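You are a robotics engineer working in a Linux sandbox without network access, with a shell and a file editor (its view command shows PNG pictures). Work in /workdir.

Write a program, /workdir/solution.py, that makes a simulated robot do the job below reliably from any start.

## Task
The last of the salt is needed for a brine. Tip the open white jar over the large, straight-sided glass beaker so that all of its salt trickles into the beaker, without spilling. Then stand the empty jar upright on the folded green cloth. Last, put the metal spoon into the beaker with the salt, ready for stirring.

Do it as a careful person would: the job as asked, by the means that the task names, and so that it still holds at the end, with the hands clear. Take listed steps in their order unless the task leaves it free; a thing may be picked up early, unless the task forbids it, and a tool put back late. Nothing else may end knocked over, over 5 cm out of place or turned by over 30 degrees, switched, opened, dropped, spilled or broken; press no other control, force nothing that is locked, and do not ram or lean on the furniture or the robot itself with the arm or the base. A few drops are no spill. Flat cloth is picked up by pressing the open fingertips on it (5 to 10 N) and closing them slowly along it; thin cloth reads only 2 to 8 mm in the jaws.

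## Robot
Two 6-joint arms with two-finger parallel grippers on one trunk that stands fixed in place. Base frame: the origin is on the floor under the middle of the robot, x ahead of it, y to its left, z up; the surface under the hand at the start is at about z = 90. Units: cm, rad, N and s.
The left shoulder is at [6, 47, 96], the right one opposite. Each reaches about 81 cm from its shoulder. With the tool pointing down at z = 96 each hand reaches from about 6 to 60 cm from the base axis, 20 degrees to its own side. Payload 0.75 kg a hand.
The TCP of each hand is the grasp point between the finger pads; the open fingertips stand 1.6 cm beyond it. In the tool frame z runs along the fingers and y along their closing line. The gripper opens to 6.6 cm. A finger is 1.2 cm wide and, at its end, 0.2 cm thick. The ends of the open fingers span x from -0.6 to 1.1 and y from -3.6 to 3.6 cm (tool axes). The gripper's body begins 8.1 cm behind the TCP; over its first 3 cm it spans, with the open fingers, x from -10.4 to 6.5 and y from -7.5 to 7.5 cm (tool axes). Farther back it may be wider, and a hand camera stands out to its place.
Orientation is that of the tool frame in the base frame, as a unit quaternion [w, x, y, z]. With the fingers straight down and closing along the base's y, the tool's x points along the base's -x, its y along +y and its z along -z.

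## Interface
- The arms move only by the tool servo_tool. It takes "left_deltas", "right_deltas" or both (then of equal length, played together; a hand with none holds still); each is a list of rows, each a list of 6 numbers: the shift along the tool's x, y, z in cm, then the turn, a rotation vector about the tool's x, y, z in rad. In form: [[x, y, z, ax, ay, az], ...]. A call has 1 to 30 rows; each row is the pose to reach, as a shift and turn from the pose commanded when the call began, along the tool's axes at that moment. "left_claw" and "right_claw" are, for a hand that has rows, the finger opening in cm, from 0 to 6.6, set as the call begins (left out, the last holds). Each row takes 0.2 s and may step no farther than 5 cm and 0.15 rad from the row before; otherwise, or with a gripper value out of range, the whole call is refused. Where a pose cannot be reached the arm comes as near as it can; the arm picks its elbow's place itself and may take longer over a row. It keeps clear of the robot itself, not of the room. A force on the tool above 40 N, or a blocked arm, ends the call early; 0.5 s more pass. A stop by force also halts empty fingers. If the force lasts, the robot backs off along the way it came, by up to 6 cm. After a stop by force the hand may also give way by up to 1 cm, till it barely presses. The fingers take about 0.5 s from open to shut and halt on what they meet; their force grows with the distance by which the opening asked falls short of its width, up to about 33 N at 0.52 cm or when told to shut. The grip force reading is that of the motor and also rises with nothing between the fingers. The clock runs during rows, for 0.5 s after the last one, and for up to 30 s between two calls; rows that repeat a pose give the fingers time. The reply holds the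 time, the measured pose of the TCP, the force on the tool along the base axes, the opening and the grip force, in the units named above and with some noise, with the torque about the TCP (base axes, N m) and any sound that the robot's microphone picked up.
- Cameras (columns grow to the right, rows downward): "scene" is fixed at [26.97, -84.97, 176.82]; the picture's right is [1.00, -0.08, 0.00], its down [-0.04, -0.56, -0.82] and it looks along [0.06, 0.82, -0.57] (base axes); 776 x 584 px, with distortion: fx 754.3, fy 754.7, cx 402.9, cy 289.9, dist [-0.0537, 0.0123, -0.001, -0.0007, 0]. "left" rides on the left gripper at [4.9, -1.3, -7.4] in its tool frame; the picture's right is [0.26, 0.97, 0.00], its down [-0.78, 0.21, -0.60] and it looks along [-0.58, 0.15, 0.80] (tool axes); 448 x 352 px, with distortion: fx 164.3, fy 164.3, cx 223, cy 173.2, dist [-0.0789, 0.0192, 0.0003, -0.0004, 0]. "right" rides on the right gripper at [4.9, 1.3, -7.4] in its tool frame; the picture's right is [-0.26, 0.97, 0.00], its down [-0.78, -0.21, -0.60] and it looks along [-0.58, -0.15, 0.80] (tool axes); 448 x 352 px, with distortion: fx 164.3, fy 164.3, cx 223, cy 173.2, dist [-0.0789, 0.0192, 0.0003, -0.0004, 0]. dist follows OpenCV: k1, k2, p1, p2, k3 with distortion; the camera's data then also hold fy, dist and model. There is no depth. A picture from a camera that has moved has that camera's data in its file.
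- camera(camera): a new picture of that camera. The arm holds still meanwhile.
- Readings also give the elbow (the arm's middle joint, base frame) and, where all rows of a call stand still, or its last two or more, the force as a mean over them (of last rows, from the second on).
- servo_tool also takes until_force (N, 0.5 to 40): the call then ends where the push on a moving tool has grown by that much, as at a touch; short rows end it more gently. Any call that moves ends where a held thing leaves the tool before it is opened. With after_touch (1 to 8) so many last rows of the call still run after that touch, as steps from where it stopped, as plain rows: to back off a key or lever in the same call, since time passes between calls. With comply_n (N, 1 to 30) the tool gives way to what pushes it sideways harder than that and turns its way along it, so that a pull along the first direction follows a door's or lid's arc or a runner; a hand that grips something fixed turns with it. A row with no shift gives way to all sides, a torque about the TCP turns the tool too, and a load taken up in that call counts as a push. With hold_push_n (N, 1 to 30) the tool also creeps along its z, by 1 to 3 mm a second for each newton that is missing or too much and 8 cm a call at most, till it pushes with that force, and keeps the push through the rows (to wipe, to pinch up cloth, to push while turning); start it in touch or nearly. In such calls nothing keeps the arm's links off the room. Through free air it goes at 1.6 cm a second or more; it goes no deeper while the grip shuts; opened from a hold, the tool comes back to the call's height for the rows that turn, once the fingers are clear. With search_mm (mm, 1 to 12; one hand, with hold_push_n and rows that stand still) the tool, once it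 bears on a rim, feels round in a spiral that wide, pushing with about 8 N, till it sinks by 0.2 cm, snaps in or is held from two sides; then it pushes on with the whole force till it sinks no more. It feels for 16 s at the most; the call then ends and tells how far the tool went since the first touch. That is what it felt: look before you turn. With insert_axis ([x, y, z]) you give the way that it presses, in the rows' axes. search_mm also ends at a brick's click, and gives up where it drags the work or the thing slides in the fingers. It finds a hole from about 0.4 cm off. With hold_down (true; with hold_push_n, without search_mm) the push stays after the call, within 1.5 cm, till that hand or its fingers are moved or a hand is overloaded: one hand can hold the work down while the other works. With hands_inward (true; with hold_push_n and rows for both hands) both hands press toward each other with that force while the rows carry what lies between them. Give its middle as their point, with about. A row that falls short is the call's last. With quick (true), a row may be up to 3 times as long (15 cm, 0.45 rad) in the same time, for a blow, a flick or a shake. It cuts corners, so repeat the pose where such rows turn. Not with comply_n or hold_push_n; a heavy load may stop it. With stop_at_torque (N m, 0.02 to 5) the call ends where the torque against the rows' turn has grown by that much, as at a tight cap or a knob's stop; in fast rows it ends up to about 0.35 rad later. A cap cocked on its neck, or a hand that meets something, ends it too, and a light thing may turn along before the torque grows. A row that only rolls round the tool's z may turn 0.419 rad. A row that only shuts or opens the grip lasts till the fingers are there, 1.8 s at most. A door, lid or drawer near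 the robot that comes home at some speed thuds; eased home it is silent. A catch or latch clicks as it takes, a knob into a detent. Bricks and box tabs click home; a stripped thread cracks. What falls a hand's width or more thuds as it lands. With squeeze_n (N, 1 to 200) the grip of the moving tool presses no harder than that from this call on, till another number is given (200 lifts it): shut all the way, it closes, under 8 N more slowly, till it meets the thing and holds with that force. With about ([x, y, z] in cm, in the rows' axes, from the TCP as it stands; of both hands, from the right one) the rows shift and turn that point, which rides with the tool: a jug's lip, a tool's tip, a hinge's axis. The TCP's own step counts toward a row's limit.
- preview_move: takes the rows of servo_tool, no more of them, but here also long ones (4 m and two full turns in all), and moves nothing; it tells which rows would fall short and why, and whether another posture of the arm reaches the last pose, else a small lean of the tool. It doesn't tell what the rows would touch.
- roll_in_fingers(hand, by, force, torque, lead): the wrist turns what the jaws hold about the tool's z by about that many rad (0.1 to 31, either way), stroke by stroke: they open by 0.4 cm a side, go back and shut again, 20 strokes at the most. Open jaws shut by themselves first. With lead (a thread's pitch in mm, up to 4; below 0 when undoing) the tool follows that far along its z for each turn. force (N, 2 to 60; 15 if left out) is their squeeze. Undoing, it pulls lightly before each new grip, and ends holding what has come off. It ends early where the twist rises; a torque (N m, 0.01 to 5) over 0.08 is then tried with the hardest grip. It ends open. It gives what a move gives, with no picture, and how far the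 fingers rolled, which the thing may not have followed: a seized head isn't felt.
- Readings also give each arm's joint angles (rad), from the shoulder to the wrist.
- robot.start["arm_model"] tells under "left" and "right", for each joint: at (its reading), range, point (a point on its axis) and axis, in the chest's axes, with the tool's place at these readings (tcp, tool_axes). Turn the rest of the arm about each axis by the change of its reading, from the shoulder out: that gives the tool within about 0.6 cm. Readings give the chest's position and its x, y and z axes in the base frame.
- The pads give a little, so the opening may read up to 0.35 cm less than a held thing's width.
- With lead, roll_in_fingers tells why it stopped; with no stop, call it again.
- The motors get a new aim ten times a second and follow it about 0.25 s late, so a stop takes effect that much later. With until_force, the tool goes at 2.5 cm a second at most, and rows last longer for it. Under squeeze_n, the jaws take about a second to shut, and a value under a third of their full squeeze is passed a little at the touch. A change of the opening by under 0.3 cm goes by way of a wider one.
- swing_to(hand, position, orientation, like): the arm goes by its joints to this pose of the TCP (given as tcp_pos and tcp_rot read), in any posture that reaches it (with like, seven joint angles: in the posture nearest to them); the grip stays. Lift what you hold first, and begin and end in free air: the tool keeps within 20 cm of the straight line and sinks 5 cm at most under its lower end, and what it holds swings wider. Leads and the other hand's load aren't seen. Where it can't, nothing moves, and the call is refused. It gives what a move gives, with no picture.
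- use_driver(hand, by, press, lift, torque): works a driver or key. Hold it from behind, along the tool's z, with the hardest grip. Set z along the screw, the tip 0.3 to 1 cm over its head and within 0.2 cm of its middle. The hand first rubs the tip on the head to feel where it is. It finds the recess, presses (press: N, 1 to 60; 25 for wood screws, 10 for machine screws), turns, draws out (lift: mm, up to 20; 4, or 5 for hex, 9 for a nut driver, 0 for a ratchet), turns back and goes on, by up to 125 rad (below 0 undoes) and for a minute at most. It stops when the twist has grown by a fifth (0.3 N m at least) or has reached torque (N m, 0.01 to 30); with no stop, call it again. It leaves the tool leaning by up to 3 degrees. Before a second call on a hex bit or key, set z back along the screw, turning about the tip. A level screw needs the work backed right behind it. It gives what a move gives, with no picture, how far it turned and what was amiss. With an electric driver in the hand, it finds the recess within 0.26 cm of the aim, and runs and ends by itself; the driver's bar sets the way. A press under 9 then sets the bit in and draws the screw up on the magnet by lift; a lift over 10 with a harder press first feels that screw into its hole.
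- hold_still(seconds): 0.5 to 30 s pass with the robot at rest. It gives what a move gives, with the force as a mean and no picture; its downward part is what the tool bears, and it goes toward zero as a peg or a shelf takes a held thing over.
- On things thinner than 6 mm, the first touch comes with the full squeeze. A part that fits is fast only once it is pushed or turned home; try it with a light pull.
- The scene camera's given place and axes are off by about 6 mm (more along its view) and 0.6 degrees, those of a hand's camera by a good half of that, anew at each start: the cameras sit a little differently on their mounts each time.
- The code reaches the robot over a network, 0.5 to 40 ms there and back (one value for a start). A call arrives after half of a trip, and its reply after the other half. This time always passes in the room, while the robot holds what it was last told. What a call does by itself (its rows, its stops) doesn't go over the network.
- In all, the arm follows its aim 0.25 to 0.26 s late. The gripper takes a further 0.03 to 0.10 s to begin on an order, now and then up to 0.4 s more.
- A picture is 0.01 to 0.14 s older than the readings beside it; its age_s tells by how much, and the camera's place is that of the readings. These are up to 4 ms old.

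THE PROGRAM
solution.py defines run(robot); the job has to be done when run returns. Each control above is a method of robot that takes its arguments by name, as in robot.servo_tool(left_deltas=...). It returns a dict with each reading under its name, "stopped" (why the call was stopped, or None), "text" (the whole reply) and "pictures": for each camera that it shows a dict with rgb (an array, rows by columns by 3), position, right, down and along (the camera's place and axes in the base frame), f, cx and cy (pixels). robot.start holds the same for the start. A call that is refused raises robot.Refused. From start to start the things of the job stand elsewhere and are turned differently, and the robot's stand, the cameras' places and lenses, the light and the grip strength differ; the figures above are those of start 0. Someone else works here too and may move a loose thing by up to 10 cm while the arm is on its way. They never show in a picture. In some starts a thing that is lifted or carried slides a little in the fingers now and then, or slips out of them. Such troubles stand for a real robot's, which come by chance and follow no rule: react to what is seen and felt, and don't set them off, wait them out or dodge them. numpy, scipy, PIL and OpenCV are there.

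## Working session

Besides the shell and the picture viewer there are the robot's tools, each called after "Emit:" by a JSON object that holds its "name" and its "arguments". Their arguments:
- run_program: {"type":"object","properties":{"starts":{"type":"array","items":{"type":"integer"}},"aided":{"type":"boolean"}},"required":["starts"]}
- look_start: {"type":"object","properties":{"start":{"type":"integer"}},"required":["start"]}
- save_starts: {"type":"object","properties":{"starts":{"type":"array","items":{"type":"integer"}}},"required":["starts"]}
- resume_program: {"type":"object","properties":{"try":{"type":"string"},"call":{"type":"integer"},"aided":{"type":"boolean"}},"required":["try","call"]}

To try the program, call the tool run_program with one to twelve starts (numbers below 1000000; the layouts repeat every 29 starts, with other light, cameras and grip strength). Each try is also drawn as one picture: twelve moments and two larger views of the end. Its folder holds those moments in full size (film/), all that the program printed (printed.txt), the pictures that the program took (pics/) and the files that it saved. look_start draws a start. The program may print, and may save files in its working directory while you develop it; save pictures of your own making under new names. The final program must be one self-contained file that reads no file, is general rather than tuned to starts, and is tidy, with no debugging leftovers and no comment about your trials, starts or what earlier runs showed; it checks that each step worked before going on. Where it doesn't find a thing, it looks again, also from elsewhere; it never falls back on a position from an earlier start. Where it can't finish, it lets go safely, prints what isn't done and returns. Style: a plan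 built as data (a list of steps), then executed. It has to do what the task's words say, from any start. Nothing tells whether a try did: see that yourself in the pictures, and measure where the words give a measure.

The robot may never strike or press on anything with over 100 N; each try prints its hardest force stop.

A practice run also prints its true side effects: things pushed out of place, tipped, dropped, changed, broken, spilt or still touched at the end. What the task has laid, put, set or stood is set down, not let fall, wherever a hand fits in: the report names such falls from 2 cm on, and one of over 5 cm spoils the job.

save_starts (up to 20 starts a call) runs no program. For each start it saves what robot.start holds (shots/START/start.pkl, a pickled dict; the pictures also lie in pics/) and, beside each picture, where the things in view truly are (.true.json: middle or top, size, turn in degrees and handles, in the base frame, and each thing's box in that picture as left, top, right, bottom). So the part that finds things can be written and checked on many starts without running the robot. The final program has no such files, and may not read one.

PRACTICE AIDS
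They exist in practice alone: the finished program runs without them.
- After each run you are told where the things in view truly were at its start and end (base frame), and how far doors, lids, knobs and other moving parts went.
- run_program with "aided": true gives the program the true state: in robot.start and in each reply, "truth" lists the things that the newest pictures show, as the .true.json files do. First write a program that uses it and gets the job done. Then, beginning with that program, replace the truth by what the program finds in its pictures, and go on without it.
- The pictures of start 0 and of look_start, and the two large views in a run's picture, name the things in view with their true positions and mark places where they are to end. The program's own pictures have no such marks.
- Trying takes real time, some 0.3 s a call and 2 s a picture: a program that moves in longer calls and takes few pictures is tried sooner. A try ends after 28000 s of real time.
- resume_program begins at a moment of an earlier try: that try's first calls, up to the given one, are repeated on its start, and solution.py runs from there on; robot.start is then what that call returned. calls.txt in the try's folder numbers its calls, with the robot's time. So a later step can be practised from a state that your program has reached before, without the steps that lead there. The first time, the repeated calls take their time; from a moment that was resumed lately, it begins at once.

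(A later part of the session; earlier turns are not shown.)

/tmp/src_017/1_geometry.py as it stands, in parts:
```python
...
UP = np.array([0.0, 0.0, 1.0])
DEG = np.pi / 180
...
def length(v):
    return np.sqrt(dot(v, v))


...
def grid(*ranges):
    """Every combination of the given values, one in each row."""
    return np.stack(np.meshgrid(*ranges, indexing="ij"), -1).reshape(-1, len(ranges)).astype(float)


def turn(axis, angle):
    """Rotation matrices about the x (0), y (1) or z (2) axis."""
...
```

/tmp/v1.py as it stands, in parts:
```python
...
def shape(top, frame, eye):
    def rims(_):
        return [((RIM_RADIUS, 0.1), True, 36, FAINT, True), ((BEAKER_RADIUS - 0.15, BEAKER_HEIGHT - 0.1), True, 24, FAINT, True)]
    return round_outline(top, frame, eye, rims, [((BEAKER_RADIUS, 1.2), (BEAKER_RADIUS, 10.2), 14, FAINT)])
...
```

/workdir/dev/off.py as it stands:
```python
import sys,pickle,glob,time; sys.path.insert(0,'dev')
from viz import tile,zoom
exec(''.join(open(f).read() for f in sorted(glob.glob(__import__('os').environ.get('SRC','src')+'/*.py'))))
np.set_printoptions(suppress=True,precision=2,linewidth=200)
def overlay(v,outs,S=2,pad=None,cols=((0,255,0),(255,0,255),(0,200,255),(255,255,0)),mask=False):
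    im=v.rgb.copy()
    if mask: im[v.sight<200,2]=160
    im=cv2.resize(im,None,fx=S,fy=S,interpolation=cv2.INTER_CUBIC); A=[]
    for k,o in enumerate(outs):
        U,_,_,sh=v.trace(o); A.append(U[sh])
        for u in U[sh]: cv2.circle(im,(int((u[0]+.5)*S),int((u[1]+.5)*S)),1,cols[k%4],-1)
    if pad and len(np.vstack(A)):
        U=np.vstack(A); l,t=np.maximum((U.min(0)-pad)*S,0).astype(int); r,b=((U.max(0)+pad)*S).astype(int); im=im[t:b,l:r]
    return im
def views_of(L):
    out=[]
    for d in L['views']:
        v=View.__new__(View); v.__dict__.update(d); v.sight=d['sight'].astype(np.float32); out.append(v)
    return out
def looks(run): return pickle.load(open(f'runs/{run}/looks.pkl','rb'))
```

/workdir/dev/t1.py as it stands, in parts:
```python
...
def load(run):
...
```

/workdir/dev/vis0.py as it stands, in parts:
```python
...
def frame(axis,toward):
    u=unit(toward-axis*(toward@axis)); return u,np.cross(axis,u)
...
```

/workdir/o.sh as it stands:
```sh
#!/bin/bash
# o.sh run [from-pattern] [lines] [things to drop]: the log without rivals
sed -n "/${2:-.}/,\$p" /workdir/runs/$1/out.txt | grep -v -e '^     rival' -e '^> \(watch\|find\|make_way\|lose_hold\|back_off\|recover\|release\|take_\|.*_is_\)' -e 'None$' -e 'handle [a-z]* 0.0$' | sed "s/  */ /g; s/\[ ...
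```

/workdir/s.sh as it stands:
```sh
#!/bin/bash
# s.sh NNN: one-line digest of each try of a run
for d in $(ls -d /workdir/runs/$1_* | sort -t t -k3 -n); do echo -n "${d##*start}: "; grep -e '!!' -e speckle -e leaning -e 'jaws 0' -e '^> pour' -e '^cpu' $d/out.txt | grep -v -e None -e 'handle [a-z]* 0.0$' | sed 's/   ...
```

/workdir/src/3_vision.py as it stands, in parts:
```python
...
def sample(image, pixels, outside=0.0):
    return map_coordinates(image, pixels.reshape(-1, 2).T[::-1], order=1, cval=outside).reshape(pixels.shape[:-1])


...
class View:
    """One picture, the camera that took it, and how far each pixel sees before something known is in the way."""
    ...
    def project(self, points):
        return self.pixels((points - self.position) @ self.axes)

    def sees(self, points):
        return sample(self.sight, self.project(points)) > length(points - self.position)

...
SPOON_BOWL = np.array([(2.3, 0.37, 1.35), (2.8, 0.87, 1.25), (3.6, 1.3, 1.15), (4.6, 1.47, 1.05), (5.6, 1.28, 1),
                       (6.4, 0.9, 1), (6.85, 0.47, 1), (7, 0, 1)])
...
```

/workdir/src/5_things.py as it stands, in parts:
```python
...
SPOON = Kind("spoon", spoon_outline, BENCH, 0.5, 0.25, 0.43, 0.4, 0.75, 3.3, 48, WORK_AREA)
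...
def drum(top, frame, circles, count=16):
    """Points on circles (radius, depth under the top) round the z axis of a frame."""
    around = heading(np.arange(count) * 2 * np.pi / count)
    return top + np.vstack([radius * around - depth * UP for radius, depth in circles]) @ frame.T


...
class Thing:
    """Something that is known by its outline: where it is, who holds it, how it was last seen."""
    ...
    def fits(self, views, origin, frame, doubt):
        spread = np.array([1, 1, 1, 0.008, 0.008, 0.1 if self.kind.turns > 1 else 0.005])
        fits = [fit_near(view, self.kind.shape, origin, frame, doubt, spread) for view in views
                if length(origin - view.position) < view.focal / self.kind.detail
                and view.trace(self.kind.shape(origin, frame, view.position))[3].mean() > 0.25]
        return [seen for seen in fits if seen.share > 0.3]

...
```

Emit:
{"name": "run_program", "arguments": {"starts": [100,101,102,103,104,105,106,107,108,109,110,111]}}

```text
start 100: the program ran to its end; ended at 288 s after 190 calls; force stops 0; side effects: none; picture: runs/021_start100/film.png
truly, at the start (base frame, cm): salt jar middle [33.7, 5.2, 94.1], turned -72.0 degrees; large beaker middle [33.8, -6.5, 95.6], turned -90.0 degrees; folded cleaning cloth middle [42.5, 29.9, 91.0], turned -92.0 degrees; sample spoon middle [47.4, -14.4, 90.7], turned 115.0 degrees; analytical balance door middle [38.2, -40.2, 111.8], turned to 0.0 degrees (shut 0.0, open 100.0); analytical balance tare key middle [29.0, -45.0, 95.6], slid to -0.0 (shut 0.0, open 0.2); analytical balance middle [43.8, -40.0, 109.2], turned 0.0 degrees; analytical balance weighing pan middle [47.0, -40.0, 97.0], slid to -0.0 (shut 0.0, open 0.1); plastic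 beaker middle [39.0, -78.0, 95.6], turned 100.0 degrees; standards drawer middle [41.5, 33.3, 74.7], slid to 0.0 (shut 0.0, open 38.0)
truly, at the end (base frame, cm): salt jar middle [42.6, 29.9, 96.2], turned -11.0 degrees; large beaker middle [33.8, -6.5, 95.6], turned -90.0 degrees; folded cleaning cloth middle [42.5, 29.9, 91.0], turned -91.0 degrees; sample spoon middle [33.8, -6.0, 96.4], turned -93.0 degrees; analytical balance door middle [38.2, -40.2, 111.8], turned to 0.0 degrees (shut 0.0, open 100.0); analytical balance tare key middle [29.0, -45.0, 95.6], slid to -0.0 (shut 0.0, open 0.2); analytical balance middle [43.8, -40.0, 109.2], turned 0.0 degrees; analytical balance weighing pan middle [47.0, -40.0, 97.0], slid to -0.0 (shut 0.0, open 0.1); lid middle [53.0, 4.3, 90.7], turned 0.0 degrees
truly, parts that move: analytical balance door turns from 0 (shut) to 100 (open) degrees: 0 at the start, 0 to 0 on the way, 0 at the end; analytical balance tare key slides from 0 (shut) to 2 (open) mm: -0 at the start, -0 to -0 on the way, -0 at the end; analytical balance weighing pan slides from 0 (shut) to 1 (open) mm: -0 at the start, -0 to -0 on the way, -0 at the end; standards drawer slides from 0 (shut) to 380 (open) mm: 0 at the start, 0 to 0 on the way, 0 at the end; archive drawer slides from 0 (shut) to 380 (open) mm: 0 at the start, 0 to 0 on the way, 0 at the end
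Done: the salt and the spoon are in the beaker, and the jar stands on the cloth.

start 101: the program ran to its end; ended at 399 s after 267 calls; force stops 0; side effects: none; picture: runs/021_start101/film.png
truly, at the start (base frame, cm): salt jar middle [32.7, 17.7, 94.1], turned -146.0 degrees; large beaker middle [59.1, -3.6, 95.6], turned -157.0 degrees; folded cleaning cloth middle [43.9, 41.6, 91.0], turned 158.0 degrees; sample spoon middle [32.8, -1.7, 90.7], turned -165.0 degrees; analytical balance door middle [38.2, -35.2, 111.8], turned to 0.0 degrees (shut 0.0, open 100.0); analytical balance tare key middle [29.0, -40.0, 95.6], slid to -0.0 (shut 0.0, open 0.2); plastic beaker middle [39.0, -73.0, 95.6], turned 100.0 degrees; analytical balance middle [43.8, -35.0, 109.2], turned 0.0 degrees
truly, at the end (base frame, cm): salt jar middle [43.4, 41.0, 96.2], turned -52.0 degrees; large beaker middle [59.1, -3.6, 95.6], turned -158.0 degrees; folded cleaning cloth middle [43.9, 41.6, 91.0], turned 158.0 degrees; sample spoon middle [57.0, -3.3, 96.8], turned -32.0 degrees; analytical balance door middle [38.2, -35.2, 111.8], turned to 0.0 degrees (shut 0.0, open 100.0); lid middle [57.3, 15.0, 90.7], turned 0.0 degrees; analytical balance middle [43.8, -35.0, 109.2], turned 0.0 degrees; analytical balance weighing pan middle [47.0, -35.0, 97.0], slid to -0.0 (shut 0.0, open 0.1)
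truly, parts that move: analytical balance door turns from 0 (shut) to 100 (open) degrees: 0 at the start, 0 to 0 on the way, 0 at the end; analytical balance tare key slides from 0 (shut) to 2 (open) mm: -0 at the start, -0 to -0 on the way, -0 at the end; analytical balance weighing pan slides from 0 (shut) to 1 (open) mm: -0 at the start, -0 to -0 on the way, -0 at the end; archive drawer slides from 0 (shut) to 380 (open) mm: 0 at the start, 0 to 0 on the way, 0 at the end; standards drawer slides from 0 (shut) to 380 (open) mm: 0 at the start, 0 to 0 on the way, 0 at the end
To put the spoon into the beaker: the right arm did not get there: stopped in row 11 (right hand): the held thing left the tool; the commanded pose is now the measured one.
To put the spoon into the beaker: the right arm did not get there: stopped in row 8 (right hand): the held thing left the tool; the commanded pose is now the measured one.
To put the spoon into the beaker: the left arm did not get there: stopped in row 9 (left hand): the held thing left the tool; the commanded pose is now the measured one.
Done: the salt and the spoon are in the beaker, and the jar stands on the cloth.

start 102: the program ran to its end; ended at 469 s after 287 calls; force stops 0; side effects: none; picture: runs/021_start102/film.png
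truly, at the start (base frame, cm): salt jar middle [31.5, 9.9, 94.1], turned 44.0 degrees; large beaker middle [55.7, 5.8, 95.6], turned 106.0 degrees; folded cleaning cloth middle [52.2, 43.0, 91.0], turned 100.0 degrees; sample spoon middle [38.7, -11.9, 90.7], turned -68.0 degrees; analytical balance door middle [38.2, -40.2, 111.8], turned to 0.0 degrees (shut 0.0, open 100.0); analytical balance tare key middle [29.0, -45.0, 95.6], slid to -0.0 (shut 0.0, open 0.2); analytical balance middle [43.8, -40.0, 109.2], turned 0.0 degrees; analytical balance weighing pan middle [47.0, -40.0, 97.0], slid to -0.0 (shut 0.0, open 0.1); plastic beaker middle [39.0, -78.0, 95.6], turned 100.0 degrees; standards drawer middle [41.5, 33.3, 74.7], slid to 0.0 (shut 0.0, open 38.0); lid middle [53.0, 17.1, 90.7], turned 0.0 degrees
truly, at the end (base frame, cm): salt jar middle [52.0, 43.2, 96.2], turned 152.0 degrees; large beaker middle [55.7, 5.8, 95.6], turned 106.0 degrees; folded cleaning cloth middle [52.2, 43.0, 91.0], turned 100.0 degrees; sample spoon middle [55.8, 3.8, 97.0], turned 101.0 degrees; analytical balance door middle [38.2, -40.2, 111.8], turned to 0.0 degrees (shut 0.0, open 100.0); analytical balance tare key middle [29.0, -45.0, 95.6], slid to -0.0 (shut 0.0, open 0.2); analytical balance middle [43.8, -40.0, 109.2], turned 0.0 degrees; analytical balance weighing pan middle [47.0, -40.0, 97.0], slid to -0.0 (shut 0.0, open 0.1); lid middle [53.0, 17.1, 90.7], turned 0.0 degrees; standards drawer middle [41.5, 33.3, 74.7], slid to 0.0 (shut 0.0, open 38.0)
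truly, parts that move: analytical balance door turns from 0 (shut) to 100 (open) degrees: 0 at the start, 0 to 0 on the way, 0 at the end; analytical balance tare key slides from 0 (shut) to 2 (open) mm: -0 at the start, -0 to -0 on the way, -0 at the end; analytical balance weighing pan slides from 0 (shut) to 1 (open) mm: -0 at the start, -0 to -0 on the way, -0 at the end; standards drawer slides from 0 (shut) to 380 (open) mm: 0 at the start, 0 to 0 on the way, 0 at the end; archive drawer slides from 0 (shut) to 380 (open) mm: 0 at the start, 0 to 0 on the way, 0 at the end
To put the spoon into the beaker: the spoon is nowhere to be seen.
To put the spoon into the beaker: the spoon is nowhere to be seen.
To put the spoon into the beaker: the spoon is nowhere to be seen.
To put the spoon into the beaker: the left arm did not get there: stopped in row 9 (left hand): the held thing left the tool; the commanded pose is now the measured one.
Done: the salt and the spoon are in the beaker, and the jar stands on the cloth.

start 103: the program ran to its end; ended at 336 s after 232 calls; force stops 0; side effects: none; picture: runs/021_start103/film.png
truly, at the start (base frame, cm): salt jar middle [38.6, 19.3, 94.1], turned 16.0 degrees; large beaker middle [59.1, -6.4, 95.6], turned -3.0 degrees; folded cleaning cloth middle [44.4, 38.3, 91.0], turned -3.0 degrees; sample spoon middle [43.3, -2.4, 90.7], turned 147.0 degrees; analytical balance door middle [43.2, -40.2, 111.8], turned to 0.0 degrees (shut 0.0, open 100.0); analytical balance tare key middle [34.0, -45.0, 95.6], slid to -0.0 (shut 0.0, open 0.2); analytical balance middle [48.8, -40.0, 109.2], turned 0.0 degrees; analytical balance weighing pan middle [52.0, -40.0, 97.0], slid to -0.0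 (shut 0.0, open 0.1); plastic beaker middle [44.0, -78.0, 95.6], turned 100.0 degrees
truly, at the end (base frame, cm): salt jar middle [44.3, 38.4, 96.2], turned 38.0 degrees; large beaker middle [59.1, -6.4, 95.6], turned -3.0 degrees; folded cleaning cloth middle [44.4, 38.3, 91.0], turned -3.0 degrees; sample spoon middle [60.8, -6.6, 96.9], turned -151.0 degrees; analytical balance door middle [43.2, -40.2, 111.8], turned to 0.0 degrees (shut 0.0, open 100.0); analytical balance middle [48.8, -40.0, 109.2], turned 0.0 degrees; lid middle [65.7, 10.0, 90.7], turned 0.0 degrees; analytical balance weighing pan middle [52.0, -40.0, 97.0], slid to -0.0 (shut 0.0, open 0.1); analytical balance tare key middle [34.0, -45.0, 95.6], slid to -0.0 (shut 0.0, open 0.2)
truly, parts that move: analytical balance door turns from 0 (shut) to 100 (open) degrees: 0 at the start, 0 to 0 on the way, 0 at the end; analytical balance tare key slides from 0 (shut) to 2 (open) mm: -0 at the start, -0 to -0 on the way, -0 at the end; analytical balance weighing pan slides from 0 (shut) to 1 (open) mm: -0 at the start, -0 to -0 on the way, -0 at the end; standards drawer slides from 0 (shut) to 380 (open) mm: 0 at the start, 0 to 0 on the way, 0 at the end; archive drawer slides from 0 (shut) to 380 (open) mm: 0 at the start, 0 to 0 on the way, 0 at the end
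To stand the jar on the cloth: the left arm did not get there: stopped in row 11 (left hand): the held thing left the tool; the commanded pose is now the measured one.
Done: the salt and the spoon are in the beaker, and the jar stands on the cloth.

start 104: the program ran to its end; ended at 195 s after 126 calls; force stops 0; side effects: none; picture: runs/021_start104/film.png
truly, at the start (base frame, cm): salt jar middle [46.9, 18.7, 94.1], turned -155.0 degrees; large beaker middle [52.1, 3.4, 95.6], turned -42.0 degrees; folded cleaning cloth middle [41.7, 49.1, 91.0], turned 152.0 degrees; sample spoon middle [42.6, -11.2, 90.7], turned 90.0 degrees; analytical balance door middle [48.2, -35.2, 111.8], turned to 0.0 degrees (shut 0.0, open 100.0); analytical balance middle [53.8, -35.0, 109.2], turned 0.0 degrees; analytical balance weighing pan middle [57.0, -35.0, 97.0], slid to -0.0 (shut 0.0, open 0.1); plastic beaker middle [49.0, -73.0, 95.6], turned 100.0 degrees
truly, at the end (base frame, cm): salt jar middle [41.8, 48.6, 96.2], turned -81.0 degrees; large beaker middle [52.1, 3.4, 95.6], turned -42.0 degrees; folded cleaning cloth middle [41.7, 49.1, 91.0], turned 152.0 degrees; sample spoon middle [53.3, 3.5, 96.6], turned -148.0 degrees; lid middle [57.7, 15.0, 90.7], turned 0.0 degrees; analytical balance door middle [48.2, -35.2, 111.8], turned to 0.0 degrees (shut 0.0, open 100.0); analytical balance middle [53.8, -35.0, 109.2], turned 0.0 degrees; analytical balance weighing pan middle [57.0, -35.0, 97.0], slid to -0.0 (shut 0.0, open 0.1); standards drawer middle [51.5, 38.3, 74.7], slid to 0.0 (shut 0.0, open 38.0); archive drawer middle [51.5, -21.5, 74.7], slid to 0.0 (shut 0.0, open 38.0)
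truly, parts that move: analytical balance door turns from 0 (shut) to 100 (open) degrees: 0 at the start, 0 to 0 on the way, 0 at the end; analytical balance weighing pan slides from 0 (shut) to 1 (open) mm: -0 at the start, -0 to -0 on the way, -0 at the end; standards drawer slides from 0 (shut) to 380 (open) mm: 0 at the start, 0 to 0 on the way, 0 at the end; archive drawer slides from 0 (shut) to 380 (open) mm: 0 at the start, 0 to 0 on the way, 0 at the end; analytical balance tare key slides from 0 (shut) to 2 (open) mm: -0 at the start, -0 to -0 on the way, -0 at the end
Done: the salt and the spoon are in the beaker, and the jar stands on the cloth.

start 105: the program ran to its end; ended at 191 s after 117 calls; force stops 0; side effects: none; picture: runs/021_start105/film.png
truly, at the start (base frame, cm): salt jar middle [30.6, 9.7, 94.1], turned 12.0 degrees; large beaker middle [46.6, 5.8, 95.6], turned 148.0 degrees; folded cleaning cloth middle [33.2, 33.4, 91.0], turned 95.0 degrees; sample spoon middle [43.6, -14.1, 90.7], turned 33.0 degrees; analytical balance door middle [38.2, -40.3, 111.8], turned to 0.0 degrees (shut 0.0, open 100.0); analytical balance tare key middle [29.0, -45.0, 95.6], slid to -0.0 (shut 0.0, open 0.2); analytical balance middle [43.8, -40.0, 109.2], turned 0.0 degrees; analytical balance weighing pan middle [47.0, -40.0, 97.0], slid to -0.0 (shut 0.0, open 0.1); plastic beaker middle [39.0, -78.0, 95.6], turned 100.0 degrees; lid middle [53.0, 20.3, 90.7], turned 0.0 degrees; standards drawer middle [41.5, 33.3, 74.7], slid to 0.0 (shut 0.0, open 38.0)
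truly, at the end (base frame, cm): salt jar middle [32.9, 33.5, 96.2], turned 64.0 degrees; large beaker middle [46.6, 5.8, 95.6], turned 148.0 degrees; folded cleaning cloth middle [33.2, 33.4, 91.0], turned 95.0 degrees; sample spoon middle [47.9, 7.4, 97.2], turned -119.0 degrees; analytical balance door middle [38.2, -40.3, 111.8], turned to 0.0 degrees (shut 0.0, open 100.0); lid middle [53.0, 20.3, 90.7], turned 0.0 degrees; analytical balance middle [43.8, -40.0, 109.2], turned 0.0 degrees; analytical balance weighing pan middle [47.0, -40.0, 97.0], slid to -0.0 (shut 0.0, open 0.1); analytical balance tare key middle [29.0, -45.0, 95.6], slid to -0.0 (shut 0.0, open 0.2)
truly, parts that move: analytical balance door turns from 0 (shut) to 100 (open) degrees: 0 at the start, 0 to 0 on the way, 0 at the end; analytical balance tare key slides from 0 (shut) to 2 (open) mm: -0 at the start, -0 to -0 on the way, -0 at the end; analytical balance weighing pan slides from 0 (shut) to 1 (open) mm: -0 at the start, -0 to -0 on the way, -0 at the end; standards drawer slides from 0 (shut) to 380 (open) mm: 0 at the start, 0 to 0 on the way, 0 at the end; archive drawer slides from 0 (shut) to 380 (open) mm: 0 at the start, 0 to 0 on the way, 0 at the end
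Done: the salt and the spoon are in the beaker, and the jar stands on the cloth.

start 106: the program ran to its end; ended at 183 s after 121 calls; force stops 0; side effects: none; picture: runs/021_start106/film.png
truly, at the start (base frame, cm): salt jar middle [46.3, 10.3, 94.1], turned -93.0 degrees; large beaker middle [39.4, -1.9, 95.6], turned -50.0 degrees; folded cleaning cloth middle [56.7, 36.5, 91.0], turned 117.0 degrees; sample spoon middle [45.0, -15.1, 90.7], turned 147.0 degrees; analytical balance door middle [48.2, -40.2, 111.8], turned to 0.0 degrees (shut 0.0, open 100.0); analytical balance tare key middle [39.0, -45.0, 95.6], slid to -0.0 (shut 0.0, open 0.2); analytical balance middle [53.8, -40.0, 109.2], turned 0.0 degrees; analytical balance weighing pan middle [57.0, -40.0, 97.0], slid to -0.0 (shut 0.0, open 0.1); plastic beaker middle [49.0, -78.0, 95.6], turned 100.0 degrees
truly, at the end (base frame, cm): salt jar middle [56.6, 36.7, 96.2], turned -61.0 degrees; large beaker middle [39.4, -1.9, 95.6], turned -50.0 degrees; folded cleaning cloth middle [56.7, 36.5, 91.0], turned 117.0 degrees; sample spoon middle [38.8, -1.1, 96.6], turned -77.0 degrees; analytical balance door middle [48.2, -40.2, 111.8], turned to 0.0 degrees (shut 0.0, open 100.0); analytical balance middle [53.8, -40.0, 109.2], turned 0.0 degrees; lid middle [59.4, 10.0, 90.7], turned 0.0 degrees; analytical balance weighing pan middle [57.0, -40.0, 97.0], slid to -0.0 (shut 0.0, open 0.1)
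truly, parts that move: analytical balance door turns from 0 (shut) to 100 (open) degrees: 0 at the start, 0 to 0 on the way, 0 at the end; analytical balance tare key slides from 0 (shut) to 2 (open) mm: -0 at the start, -0 to -0 on the way, -0 at the end; analytical balance weighing pan slides from 0 (shut) to 1 (open) mm: -0 at the start, -0 to -0 on the way, -0 at the end; standards drawer slides from 0 (shut) to 380 (open) mm: 0 at the start, 0 to 0 on the way, 0 at the end; archive drawer slides from 0 (shut) to 380 (open) mm: 0 at the start, 0 to 0 on the way, 0 at the end
Done: the salt and the spoon are in the beaker, and the jar stands on the cloth.

start 107: the program ran to its end; ended at 391 s after 270 calls; force stops 0; side effects: none; picture: runs/021_start107/film.png
truly, at the start (base frame, cm): salt jar middle [46.4, 1.0, 94.1], turned -20.0 degrees; large beaker middle [54.9, -12.2, 95.6], turned -144.0 degrees; folded cleaning cloth middle [49.1, 18.6, 91.0], turned -97.0 degrees; sample spoon middle [35.2, -11.2, 90.7], turned 89.0 degrees; analytical balance door middle [43.2, -40.2, 111.8], turned to 0.0 degrees (shut 0.0, open 100.0); analytical balance tare key middle [34.0, -45.0, 95.6], slid to -0.0 (shut 0.0, open 0.2); analytical balance middle [48.8, -40.0, 109.2], turned 0.0 degrees; analytical balance weighing pan middle [52.0, -40.0, 97.0], slid to -0.0 (shut 0.0, open 0.1); plastic beaker middle [44.0, -78.0, 95.6], turned 100.0 degrees
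truly, at the end (base frame, cm): salt jar middle [49.6, 18.5, 96.2], turned 11.0 degrees; large beaker middle [45.9, -14.6, 95.6], turned -146.0 degrees; folded cleaning cloth middle [49.1, 18.6, 91.0], turned -97.0 degrees; sample spoon middle [47.5, -13.8, 97.4], turned -165.0 degrees; analytical balance door middle [43.2, -40.2, 111.8], turned to 0.0 degrees (shut 0.0, open 100.0); analytical balance tare key middle [34.0, -45.0, 95.6], slid to -0.0 (shut 0.0, open 0.2); analytical balance middle [48.8, -40.0, 109.2], turned 0.0 degrees; analytical balance weighing pan middle [52.0, -40.0, 97.0], slid to -0.0 (shut 0.0, open 0.1); lid middle [58.0, 2.3, 90.7], turned 0.0 degrees
truly, parts that move: analytical balance door turns from 0 (shut) to 100 (open) degrees: 0 at the start, 0 to 0 on the way, 0 at the end; analytical balance tare key slides from 0 (shut) to 2 (open) mm: -0 at the start, -0 to -0 on the way, -0 at the end; analytical balance weighing pan slides from 0 (shut) to 1 (open) mm: -0 at the start, -0 to -0 on the way, -0 at the end; standards drawer slides from 0 (shut) to 380 (open) mm: 0 at the start, 0 to 0 on the way, 0 at the end; archive drawer slides from 0 (shut) to 380 (open) mm: 0 at the start, 0 to 0 on the way, 0 at the end
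To pour the salt into the beaker: the beaker is no longer where it was.
To pour the salt into the beaker: the left arm did not get there: stopped in row 4 (left hand): the held thing left the tool; the commanded pose is now the measured one.
To put the spoon into the beaker: the right arm did not get there: stopped in row 9 (right hand): the held thing left the tool; the commanded pose is now the measured one.
To put the spoon into the beaker: the right arm did not get there: stopped in row 9 (right hand): the held thing left the tool; the commanded pose is now the measured one.
Done: the salt and the spoon are in the beaker, and the jar stands on the cloth.

start 108: the program ran to its end; ended at 259 s after 170 calls; force stops 0; side effects: none; picture: runs/021_start108/film.png
truly, at the start (base frame, cm): salt jar middle [38.0, 19.3, 94.1], turned -57.0 degrees; large beaker middle [55.0, 14.4, 95.6], turned -166.0 degrees; folded cleaning cloth middle [55.4, 43.3, 91.0], turned 0.0 degrees; sample spoon middle [45.1, -3.5, 90.7], turned 172.0 degrees; analytical balance door middle [43.2, -40.2, 111.8], turned to 0.0 degrees (shut 0.0, open 100.0); analytical balance tare key middle [34.0, -45.0, 95.6], slid to -0.0 (shut 0.0, open 0.2); analytical balance middle [48.8, -40.0, 109.2], turned 0.0 degrees; analytical balance weighing pan middle [52.0, -40.0, 97.0], slid to -0.0 (shut 0.0, open 0.1); plastic beaker middle [44.0, -78.0, 95.6], turned 100.0 degrees; lid middle [58.0, 26.9, 90.7], turned 0.0 degrees
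truly, at the end (base frame, cm): salt jar middle [55.1, 43.1, 96.2], turned 25.0 degrees; large beaker middle [55.0, 14.4, 95.6], turned -166.0 degrees; folded cleaning cloth middle [55.4, 43.3, 91.0], turned 0.0 degrees; sample spoon middle [56.0, 13.0, 96.9], turned 147.0 degrees; lid middle [58.0, 26.9, 90.7], turned 0.0 degrees; analytical balance door middle [43.2, -40.2, 111.8], turned to 0.0 degrees (shut 0.0, open 100.0); analytical balance middle [48.8, -40.0, 109.2], turned 0.0 degrees; analytical balance weighing pan middle [52.0, -40.0, 97.0], slid to -0.0 (shut 0.0, open 0.1)
truly, parts that move: analytical balance door turns from 0 (shut) to 100 (open) degrees: 0 at the start, 0 to 0 on the way, 0 at the end; analytical balance tare key slides from 0 (shut) to 2 (open) mm: -0 at the start, -0 to -0 on the way, -0 at the end; analytical balance weighing pan slides from 0 (shut) to 1 (open) mm: -0 at the start, -0 to -0 on the way, -0 at the end; standards drawer slides from 0 (shut) to 380 (open) mm: 0 at the start, 0 to 0 on the way, 0 at the end; archive drawer slides from 0 (shut) to 380 (open) mm: 0 at the start, 0 to 0 on the way, 0 at the end
Done: the salt and the spoon are in the beaker, and the jar stands on the cloth.

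start 109: the program ran to its end; ended at 303 s after 221 calls; force stops 0; side effects: none; picture: runs/021_start109/film.png
truly, at the start (base frame, cm): salt jar middle [36.3, 8.1, 94.1], turned 46.0 degrees; large beaker middle [49.3, -6.7, 95.6], turned -5.0 degrees; folded cleaning cloth middle [54.8, 42.9, 91.0], turned -62.0 degrees; sample spoon middle [37.6, -9.6, 90.7], turned -56.0 degrees; analytical balance door middle [43.2, -40.2, 111.8], turned to 0.0 degrees (shut 0.0, open 100.0); analytical balance tare key middle [34.0, -45.0, 95.6], slid to -0.0 (shut 0.0, open 0.2); analytical balance middle [48.8, -40.0, 109.2], turned 0.0 degrees; analytical balance weighing pan middle [52.0, -40.0, 97.0], slid to -0.0 (shut 0.0, open 0.1); plastic beaker middle [44.0, -78.0, 95.6], turned 100.0 degrees
truly, at the end (base frame, cm): salt jar middle [54.9, 43.3, 96.2], turned 86.0 degrees; large beaker middle [49.4, -6.6, 95.6], turned -5.0 degrees; folded cleaning cloth middle [54.8, 42.9, 91.0], turned -61.0 degrees; sample spoon middle [50.6, -6.4, 96.6], turned -148.0 degrees; analytical balance door middle [43.2, -40.2, 111.8], turned to 0.0 degrees (shut 0.0, open 100.0); analytical balance middle [48.8, -40.0, 109.2], turned 0.0 degrees; analytical balance weighing pan middle [52.0, -40.0, 97.0], slid to -0.0 (shut 0.0, open 0.1); lid middle [61.6, 10.0, 90.7], turned 0.0 degrees
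truly, parts that move: analytical balance door turns from 0 (shut) to 100 (open) degrees: 0 at the start, 0 to 0 on the way, 0 at the end; analytical balance tare key slides from 0 (shut) to 2 (open) mm: -0 at the start, -0 to -0 on the way, -0 at the end; analytical balance weighing pan slides from 0 (shut) to 1 (open) mm: -0 at the start, -0 to -0 on the way, -0 at the end; standards drawer slides from 0 (shut) to 380 (open) mm: 0 at the start, 0 to 0 on the way, 0 at the end; archive drawer slides from 0 (shut) to 380 (open) mm: 0 at the start, 0 to 0 on the way, 0 at the end
To pour the salt into the beaker: the left arm can't follow that path.
Done: the salt and the spoon are in the beaker, and the jar stands on the cloth.

start 110: the program ran to its end; ended at 278 s after 180 calls; force stops 0; side effects: none; picture: runs/021_start110/film.png
truly, at the start (base frame, cm): salt jar middle [41.3, 7.1, 94.1], turned 20.0 degrees; large beaker middle [50.9, -10.8, 95.6], turned 154.0 degrees; folded cleaning cloth middle [39.5, 37.7, 91.0], turned -14.0 degrees; sample spoon middle [34.9, -11.5, 90.7], turned 97.0 degrees; analytical balance door middle [38.2, -35.2, 111.8], turned to 0.0 degrees (shut 0.0, open 100.0); analytical balance tare key middle [29.0, -40.0, 95.6], slid to -0.0 (shut 0.0, open 0.2); plastic beaker middle [39.0, -73.0, 95.6], turned 100.0 degrees; analytical balance middle [43.8, -35.0, 109.2], turned 0.0 degrees
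truly, at the end (base frame, cm): salt jar middle [38.7, 37.5, 96.2], turned 98.0 degrees; large beaker middle [50.9, -10.8, 95.6], turned 154.0 degrees; folded cleaning cloth middle [39.5, 37.7, 91.0], turned -14.0 degrees; sample spoon middle [51.5, -11.0, 96.4], turned -167.0 degrees; analytical balance door middle [38.2, -35.2, 111.8], turned to 0.0 degrees (shut 0.0, open 100.0); analytical balance middle [43.8, -35.0, 109.2], turned 0.0 degrees; lid middle [53.0, 7.9, 90.7], turned 0.0 degrees; analytical balance weighing pan middle [47.0, -35.0, 97.0], slid to -0.0 (shut 0.0, open 0.1); analytical balance tare key middle [29.0, -40.0, 95.6], slid to -0.0 (shut 0.0, open 0.2)
truly, parts that move: analytical balance door turns from 0 (shut) to 100 (open) degrees: 0 at the start, 0 to 0 on the way, 0 at the end; analytical balance tare key slides from 0 (shut) to 2 (open) mm: -0 at the start, -0 to -0 on the way, -0 at the end; analytical balance weighing pan slides from 0 (shut) to 1 (open) mm: -0 at the start, -0 to -0 on the way, -0 at the end; archive drawer slides from 0 (shut) to 380 (open) mm: 0 at the start, 0 to 0 on the way, 0 at the end; standards drawer slides from 0 (shut) to 380 (open) mm: 0 at the start, 0 to 0 on the way, 0 at the end
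Done: the salt and the spoon are in the beaker, and the jar stands on the cloth.

start 111: the program ran to its end; ended at 227 s after 161 calls; force stops 0; side effects: none; picture: runs/021_start111/film.png
truly, at the start (base frame, cm): salt jar middle [38.0, 21.1, 94.1], turned -117.0 degrees; large beaker middle [54.6, 1.8, 95.6], turned -16.0 degrees; folded cleaning cloth middle [46.7, 41.9, 91.0], turned 114.0 degrees; sample spoon middle [35.3, -9.9, 90.7], turned 83.0 degrees; analytical balance door middle [43.2, -40.2, 111.8], turned to 0.0 degrees (shut 0.0, open 100.0); analytical balance tare key middle [34.0, -45.0, 95.6], slid to -0.0 (shut 0.0, open 0.2); analytical balance middle [48.8, -40.0, 109.2], turned 0.0 degrees; analytical balance weighing pan middle [52.0, -40.0, 97.0], slid to -0.0 (shut 0.0, open 0.1); plastic beaker middle [44.0, -78.0, 95.6], turned 100.0 degrees
truly, at the end (base frame, cm): salt jar middle [46.3, 41.4, 96.2], turned -25.0 degrees; large beaker middle [54.6, 1.8, 95.6], turned -16.0 degrees; folded cleaning cloth middle [46.7, 41.9, 91.0], turned 114.0 degrees; sample spoon middle [55.8, 2.0, 96.7], turned -150.0 degrees; analytical balance door middle [43.2, -40.2, 111.8], turned to 0.0 degrees (shut 0.0, open 100.0); lid middle [58.0, 19.1, 90.7], turned 0.0 degrees; analytical balance middle [48.8, -40.0, 109.2], turned 0.0 degrees; analytical balance weighing pan middle [52.0, -40.0, 97.0], slid to -0.0 (shut 0.0, open 0.1); analytical balance tare key middle [34.0, -45.0, 95.6], slid to -0.0 (shut 0.0, open 0.2)
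truly, parts that move: analytical balance door turns from 0 (shut) to 100 (open) degrees: 0 at the start, 0 to 0 on the way, 0 at the end; analytical balance tare key slides from 0 (shut) to 2 (open) mm: -0 at the start, -0 to -0 on the way, -0 at the end; analytical balance weighing pan slides from 0 (shut) to 1 (open) mm: -0 at the start, -0 to -0 on the way, -0 at the end; standards drawer slides from 0 (shut) to 380 (open) mm: 0 at the start, 0 to 0 on the way, 0 at the end; archive drawer slides from 0 (shut) to 380 (open) mm: 0 at the start, 0 to 0 on the way, 0 at the end
Done: the salt and the spoon are in the beaker, and the jar stands on the cloth.
```

```bash
cd /workdir && sed -i "s/| cut -c1-50/| sed 's\/!.* arm has no clear way there\/nw\/; s\/!.* did not get there: stopped in row\/!stop\/; s\/ is no longer where it was\/ moved\/' | cut -c1-50/" s.sh; ./s.sh 021
```

```text
100: w5.95 P sps7.84 nw nw nw spl0.8 w0.51 w0.68 hh0.54 cpu54 
101: w6.04 P spr8.12 spl0.92 w0.57 !stop 11 (right hand): the held thing left the too w0.5 !stop 8 (right hand): the held thing left the tool !right hand has no room to draw back w0.19 w0.61 !stop 9 (left hand): the held thing left the tool; w0.65 hh0.59 cpu67 
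102: w6.15 P spr4.1 spl1.15 !spoon is nowhere to be seen !spoon is nowhere to be seen !spoon is nowhere to be seen w0.69 !stop 9 (left hand): the held thing left the tool; w0.66 hh0.47 hh0.43 hh0.39 hh0.43 hh0.43 hh0.45 hh0.35 hh0.46 hh0.43 hh0.36 hh0.4 hh0.41 hh0.42 hh0.34 cpu195 
103: w6.13 P spl6.91 w6.06 !stop 11 (left hand): the held thing left the tool w5.97 spl0.87 w0.45 w0.68 hh0.69 cpu46 
104: w6.12 P sps9.76 spl0.77 w0.69 hh0.73 cpu23 
105: w5.95 P spr4.22 spl0.91 w0.7 hh0.63 cpu27 
106: w5.98 P sps10.19 spl0.89 w0.69 hh0.61 cpu24 
107: !beaker moved w6.14 P !stop 4 (left hand): the held thing left the tool; w5.92 P spr5.9 spl0.85 w0.65 !stop 9 (right hand): the held thing left the tool w0.56 !stop 9 (right hand): the held thing left the tool w0.44 w0.7 hh0.75 cpu59 
108: w5.97 P sps8.89 spl1.05 w0.19 w0.67 hh0.54 cpu48 
109: w6.05 P !left arm can't follow that path w6.14 P sps6.88 spl0.82 w0.7 hh0.71 cpu49 
110: w6.04 P sps9.52 spl0.79 w0.57 w0.68 hh0.69 cpu40 
111: w5.97 P spr6.46 spl0.8 w0.68 hh0.72 cpu31 
```

```bash
cd /workdir && sed -n '/pick_up_spoon/,/grip/p' runs/021_start102/out.txt | grep -e look -e 'rival spoon \[ *3[789]' -e '!!' | sed 's/| [JBC][^|]*//g; s/  */ /g' | head -40; Q=1 ./o.sh 021_start109 '> pour' 16 S | cut -c1-150; grep style runs/021_start109/out.txt
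```

```text
 rival spoon [ 37.3 -12.3 90.3] False 0.28 s0.66/0.7
 look #76 slr 4.7s 
 rival spoon [ 37.4 -12.3 90.2] False 0.51 s0.67/0.7 r0.49/1.0
 look #80 slr 4.9s 
 rival spoon [ 37.5 -11.7 89.4] False 0.65 s0.61/0.7 l0.68/0.3 r0.53/1.0
 rival spoon [ 38.1 -10.8 89.7] False 0.27 s0.55/0.7 l0.29/0.5 r0.34/1.0
 look #84 slr 4.3s 
 rival spoon [ 37.5 -11.7 89.3] False 0.35 s0.61/0.7 l0.61/0.3
 rival spoon [ 37.5 -11.8 89.5] False 0.25 s0.60/0.7 l0.29/0.4
 look #88 slr 4.6s 
 rival spoon [ 37.7 -12.5 89.7] False 0.35 s0.55/0.7 l0.37/0.3 r0.40/1.0
 look #92 slr 4.3s 
 rival spoon [ 37.4 -12.3 90. ] False 0.41 s0.61/0.7 r0.43/1.0
 rival spoon [39. 60.2 90.4] False 0.15 s0.42/1.0
 look #96 slr 4.5s 
 rival spoon [ 37.4 -12.3 90.2] False 0.42 s0.61/0.7 r0.45/1.0
 look #100 slr 4.0s 
!! the spoon is nowhere to be seen
 rival spoon [ 37.8 -12.5 89.7] False 0.34 s0.55/0.7 r0.42/1.0
 look #103 slr 3.9s 
 rival spoon [ 37.5 -12.2 90. ] False 0.52 s0.64/0.7 r0.52/1.0
 look #107 slr 4.3s 
 rival spoon [ 37.5 -11.7 89.3] False 0.61 s0.61/0.7 l0.62/0.3 r0.52/1.0
 rival spoon [ 37.5 -11.8 89.5] False 0.33 s0.58/0.7 l0.27/0.4 r0.37/1.0
 look #111 slr 4.5s 
 rival spoon [ 37.5 -11.7 89.3] False 0.38 s0.62/0.7 l0.67/0.3
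 look #115 slr 4.9s 
 rival spoon [ 37.4 -12.3 90. ] False 0.54 s0.62/0.7 l0.65/0.3 r0.44/1.0
 look #119 slr 4.8s 
 rival spoon [ 37.4 -12.3 90. ] False 0.42 s0.63/0.7 r0.43/1.0
 look #123 slr 5.2s 
 rival spoon [ 37.4 -12.3 90.1] False 0.51 s0.63/0.7 r0.52/1.0
 rival spoon [ 38.4 -11.6 89.8] False 0.11 s0.37/0.8 r0.31/1.0
 look #127 slr 4.5s 
!! the spoon is nowhere to be seen
 rival spoon [ 37.7 -12.5 89.7] False 0.39 s0.53/0.7 r0.48/1.0
 look #130 slr 4.3s 
 rival spoon [ 37.5 -11.7 89.4] False 0.51 s0.62/0.7 r0.53/1.0
 rival spoon [37.4 -9.6 89.5] False 0.09 s0.33/0.8 r0.32/1.0
 look #134 slr 4.8s 
> pour
 style left 2.1 [-1. 0.52 0.]
 l 58.1 [44.6 -5.2 111.7] q [-0.83 0.39 1.32 -1.14 0.38 0.91]
> check_over_beaker jar 
 look #43 slr 0.7s | J [43.5 -6. 107.5] held [0.02 0. 1.08] [-0.99 0. -0.1] w6.05 | B22 [49. -6.5 95.6] s0.70 r0.63 
 l 62.4 [46.3 -6.1 107.9] q [-0.81 0.55 1.03 -0.65 0.68 -0.43]
 look #47 slr 0.9s | J [43.7 -9.4 105.] held [0.33 0. 1.22] [-0.83 0. -0.56] w5.95 | B22 [49.1 -6.5 95.6] s0.62 l0.69 r0.68 
!! the left arm can't follow that path
 l 66.8 [44.5 -5.3 112.] q [-0.83 0.39 1.33 -1.2 0.37 0.98]
 style left 1.8 [-1. 0.52 0.]
 style right 1.5 [-1. 0.52 0.]
> hold_jar left
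 look #51 slr 0.8s | J [44.4 -7.9 107.8] held [0.32 0. 0.95] [-0.79 0. -0.61] w5.95 | B22 [49. -6.5 95.6] s0.63 r0.65 
> put_jar_aside left
 look #54 slr 4.0s | J [44.4 -7.9 107.8] held [0.32 0. 0.95] [-0.79 0. -0.61] w5.95 | B22 [49. -6.5 95.6] s0.63 r0.65 
 r 73.9 [31.6 -16.5 106.4] q [0.87 -0.2 1.87 0. 0.95 -0.01]
   style left 3.0 [1.   0.52 0.  ]
   style right 1.6 [-1.    0.52  0.  ]
   style left 2.1 [-1.    0.52  0.  ]
   style left 1.8 [-1.    0.52  0.  ]
   style right 1.5 [-1.    0.52  0.  ]
   style left 1.8 [-1.    0.52  0.  ]
```

View /workdir/runs/021_start102/film.png

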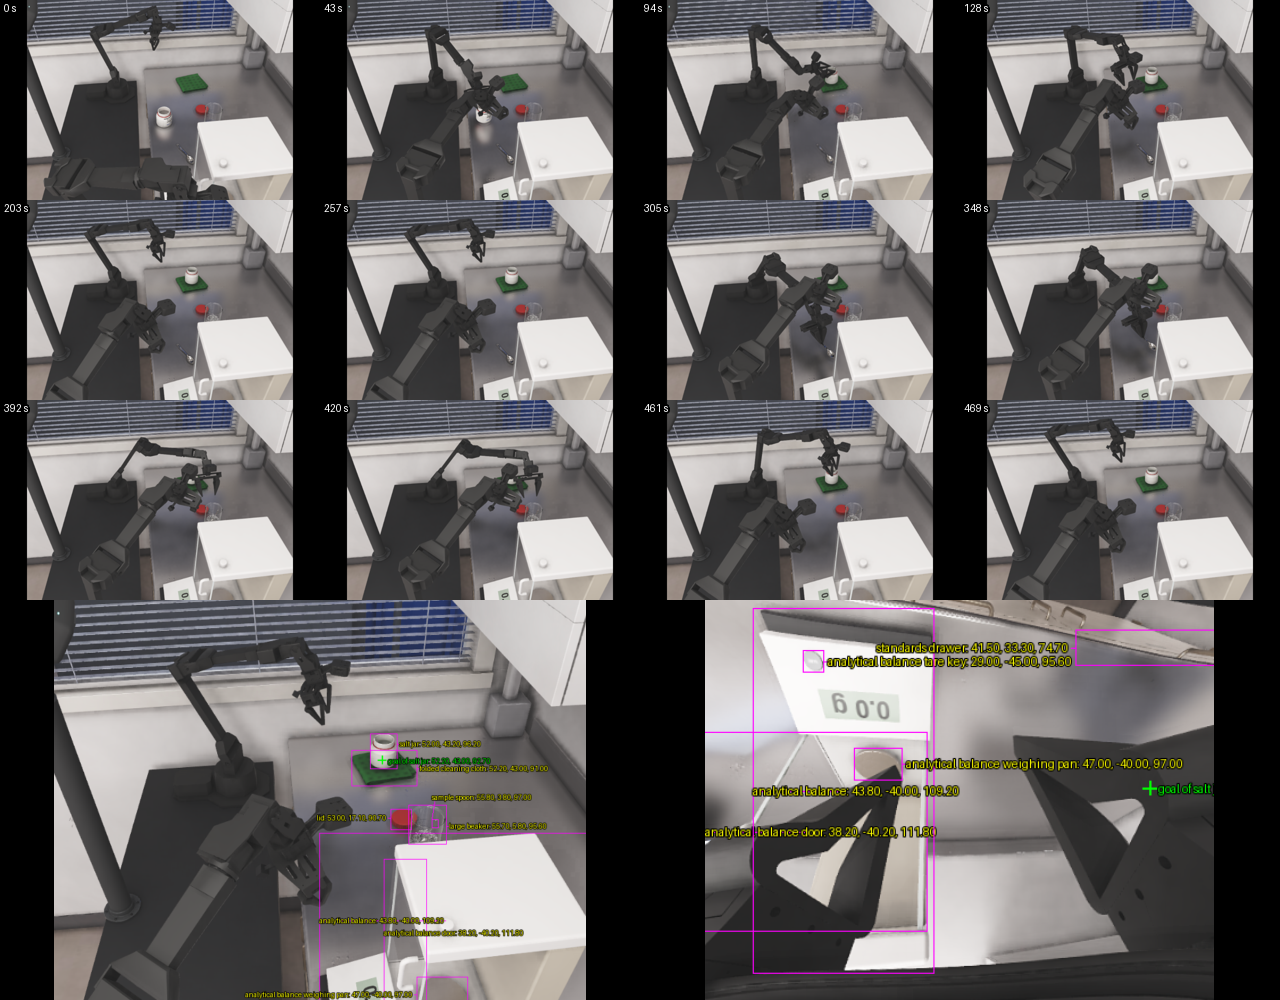

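```bash
cd /workdir && export OMP_NUM_THREADS=1; python3 dev/replay.py runs/021_start102; cat > /tmp/g.py <<'E'
import sys,glob; exec(open('dev/off.py').read())
def mk(d):
    v=View.__new__(View); v.__dict__.update(d); v.sight=d['sight'].astype(np.float32); v.sight[v.sight==255]=300; v.softened={}; return v
ims=[]
for L in pickle.load(open('runs/021_start102/looks.pkl','rb')):
    if L['k'] in(80,84,96):
        for f in Thing(SPOON).fits([mk(d) for d in L['views']],np.array([37.4,-12.3,90]),turn(2,-68*DEG),.8):
            v=f.view; bowl = drum(SPOON_BOWL[3] * [1, 0, 1], np.diag([1.5, 1, 1]), grid([0.3, 0.6, 0.9, 1.2], [0]), 12); P=f.origin+bowl@f.frame.T
            print(L['k'],v.camera,round(f.quality,2),round(length(f.origin-v.position)),v.sees(P).mean().round(2),np.std(sample(v.grey,v.project(P))).round(3))
            u=v.project(f.origin).astype(int); im=v.rgb.copy(); im[(v.sight<length(f.origin-v.position))]//=np.array([1,2,2],np.uint8); im=cv2.copyMakeBorder(im,70,70,70,70,0)[u[1]:u[1]+140,u[0]:u[0]+140]
            if im.shape[:2]==(140,140): ims.append(cv2.resize(im,None,fx=2,fy=2,interpolation=cv2.INTER_CUBIC))
    if L['k'] in (234,238,242,246) or 230<L['k']<243:
        for d in L['views'][1:]:
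            v=mk(d); u=v.project(L['things']['beaker'][0]-5*UP).astype(int); im=cv2.copyMakeBorder(v.rgb,70,70,70,70,0)[max(u[1],0):u[1]+140,max(u[0],0):u[0]+140]
            if im.shape[:2]==(140,140): ims.append(cv2.resize(im,None,fx=2,fy=2,interpolation=cv2.INTER_CUBIC))
ims=(ims+[0*ims[0]]*12)[:12]; cv2.imwrite('pics/v.png',np.vstack([np.hstack(ims[k:k+4]) for k in(0,4,8)])[...,::-1])
E
python3 /tmp/g.py; cat dev/ev3.py
```

```text
runs/021_start102 61 287 288
80 scene 0.66 120 0.46 0.291
80 right 0.48 38 1.0 0.165
84 scene 0.62 120 0.46 0.294
84 left 0.69 44 0.0 0.01
84 right 0.52 38 1.0 0.153
96 scene 0.61 121 0.46 0.294
96 right 0.42 43 1.0 0.183
# Thing.locate on recorded looks: unknown place, right place, stale place
exec(open('dev/off.py').read()); import multiprocessing as mp; from collections import Counter
name,every=sys.argv[1],int(sys.argv[2]); kind=globals()[name.upper()]; N=dict(jar='salt jar',beaker='large beaker',spoon='sample spoon')
def job(run):
    cv2.setNumThreads(1); R=[]; rng=np.random.default_rng(1)
    for n,L in enumerate(looks(run)):
        if (n or name=='spoon') and (n+int(run[9:]))%every or len(L['views'])<2 or N[name] not in L['truth'] or L['things'][name][2]: continue
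        T={k:np.array(L['truth'][t]['centre']) for k,t in N.items()}; yaw=L['truth'][N[name]]['yaw']*DEG*(name=='spoon')
        if name=='spoon' and T[name][2]>91.3: continue
        V=views_of(L); top=at_height(T[name],kind.height); b=L['things']['balance'][0]
        for v in V: v.softened={}
        o=[tube(at_height(T[k],100),-99,4) for k in('jar','beaker')[:list(N).index(name)] if not L['things'][k][2]]+[box(level(b)+[-18,-10,0],b+[18,10,40]),box((0,-99,0),(b[0]-19.3,99,200))]
        if name=='spoon' and L['cloth'] is not None: o.append(tube(L['cloth'],-99,11))
        for case,p in [('new',None),('known',top),('stale',top+rng.uniform(3,9)*heading(rng.uniform(0,7)))]:
            th=Thing(kind)
            if p is not None: th.origin,th.frame,th.mark=p,turn(2,yaw),1
            F=th.locate(V,.8 if n>1 else 1.5,True,o); e=length(fused(F,kind.height)-top) if F else 0
            R.append((case,'none' if not F else 'ok' if e<1.5 and F[0].frame[:,0]@heading(yaw)>.95 else 'WRONG',f"{run[:3]}_{run[9:]}#{L['k']} e{e:.1f} "+' '.join(f'{s.view.camera[0]}{s.quality:.2f}/{s.share:.1f}' for s in F),n))
    return R
with mp.Pool(2,maxtasksperchild=1) as p: R=sum(p.map(job,[f[5:-4] for f in sorted(glob.glob('data/*.pkl'))],1),[])
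print(sorted(Counter(r[:2] for r in R).items()),'first look',Counter(r[1] for r in R if r[0]=='new' and r[3]==0))
print(' | '.join(r[0]+' '+r[2] for r in [r for r in R if r[1]=='WRONG'][:14]))
```

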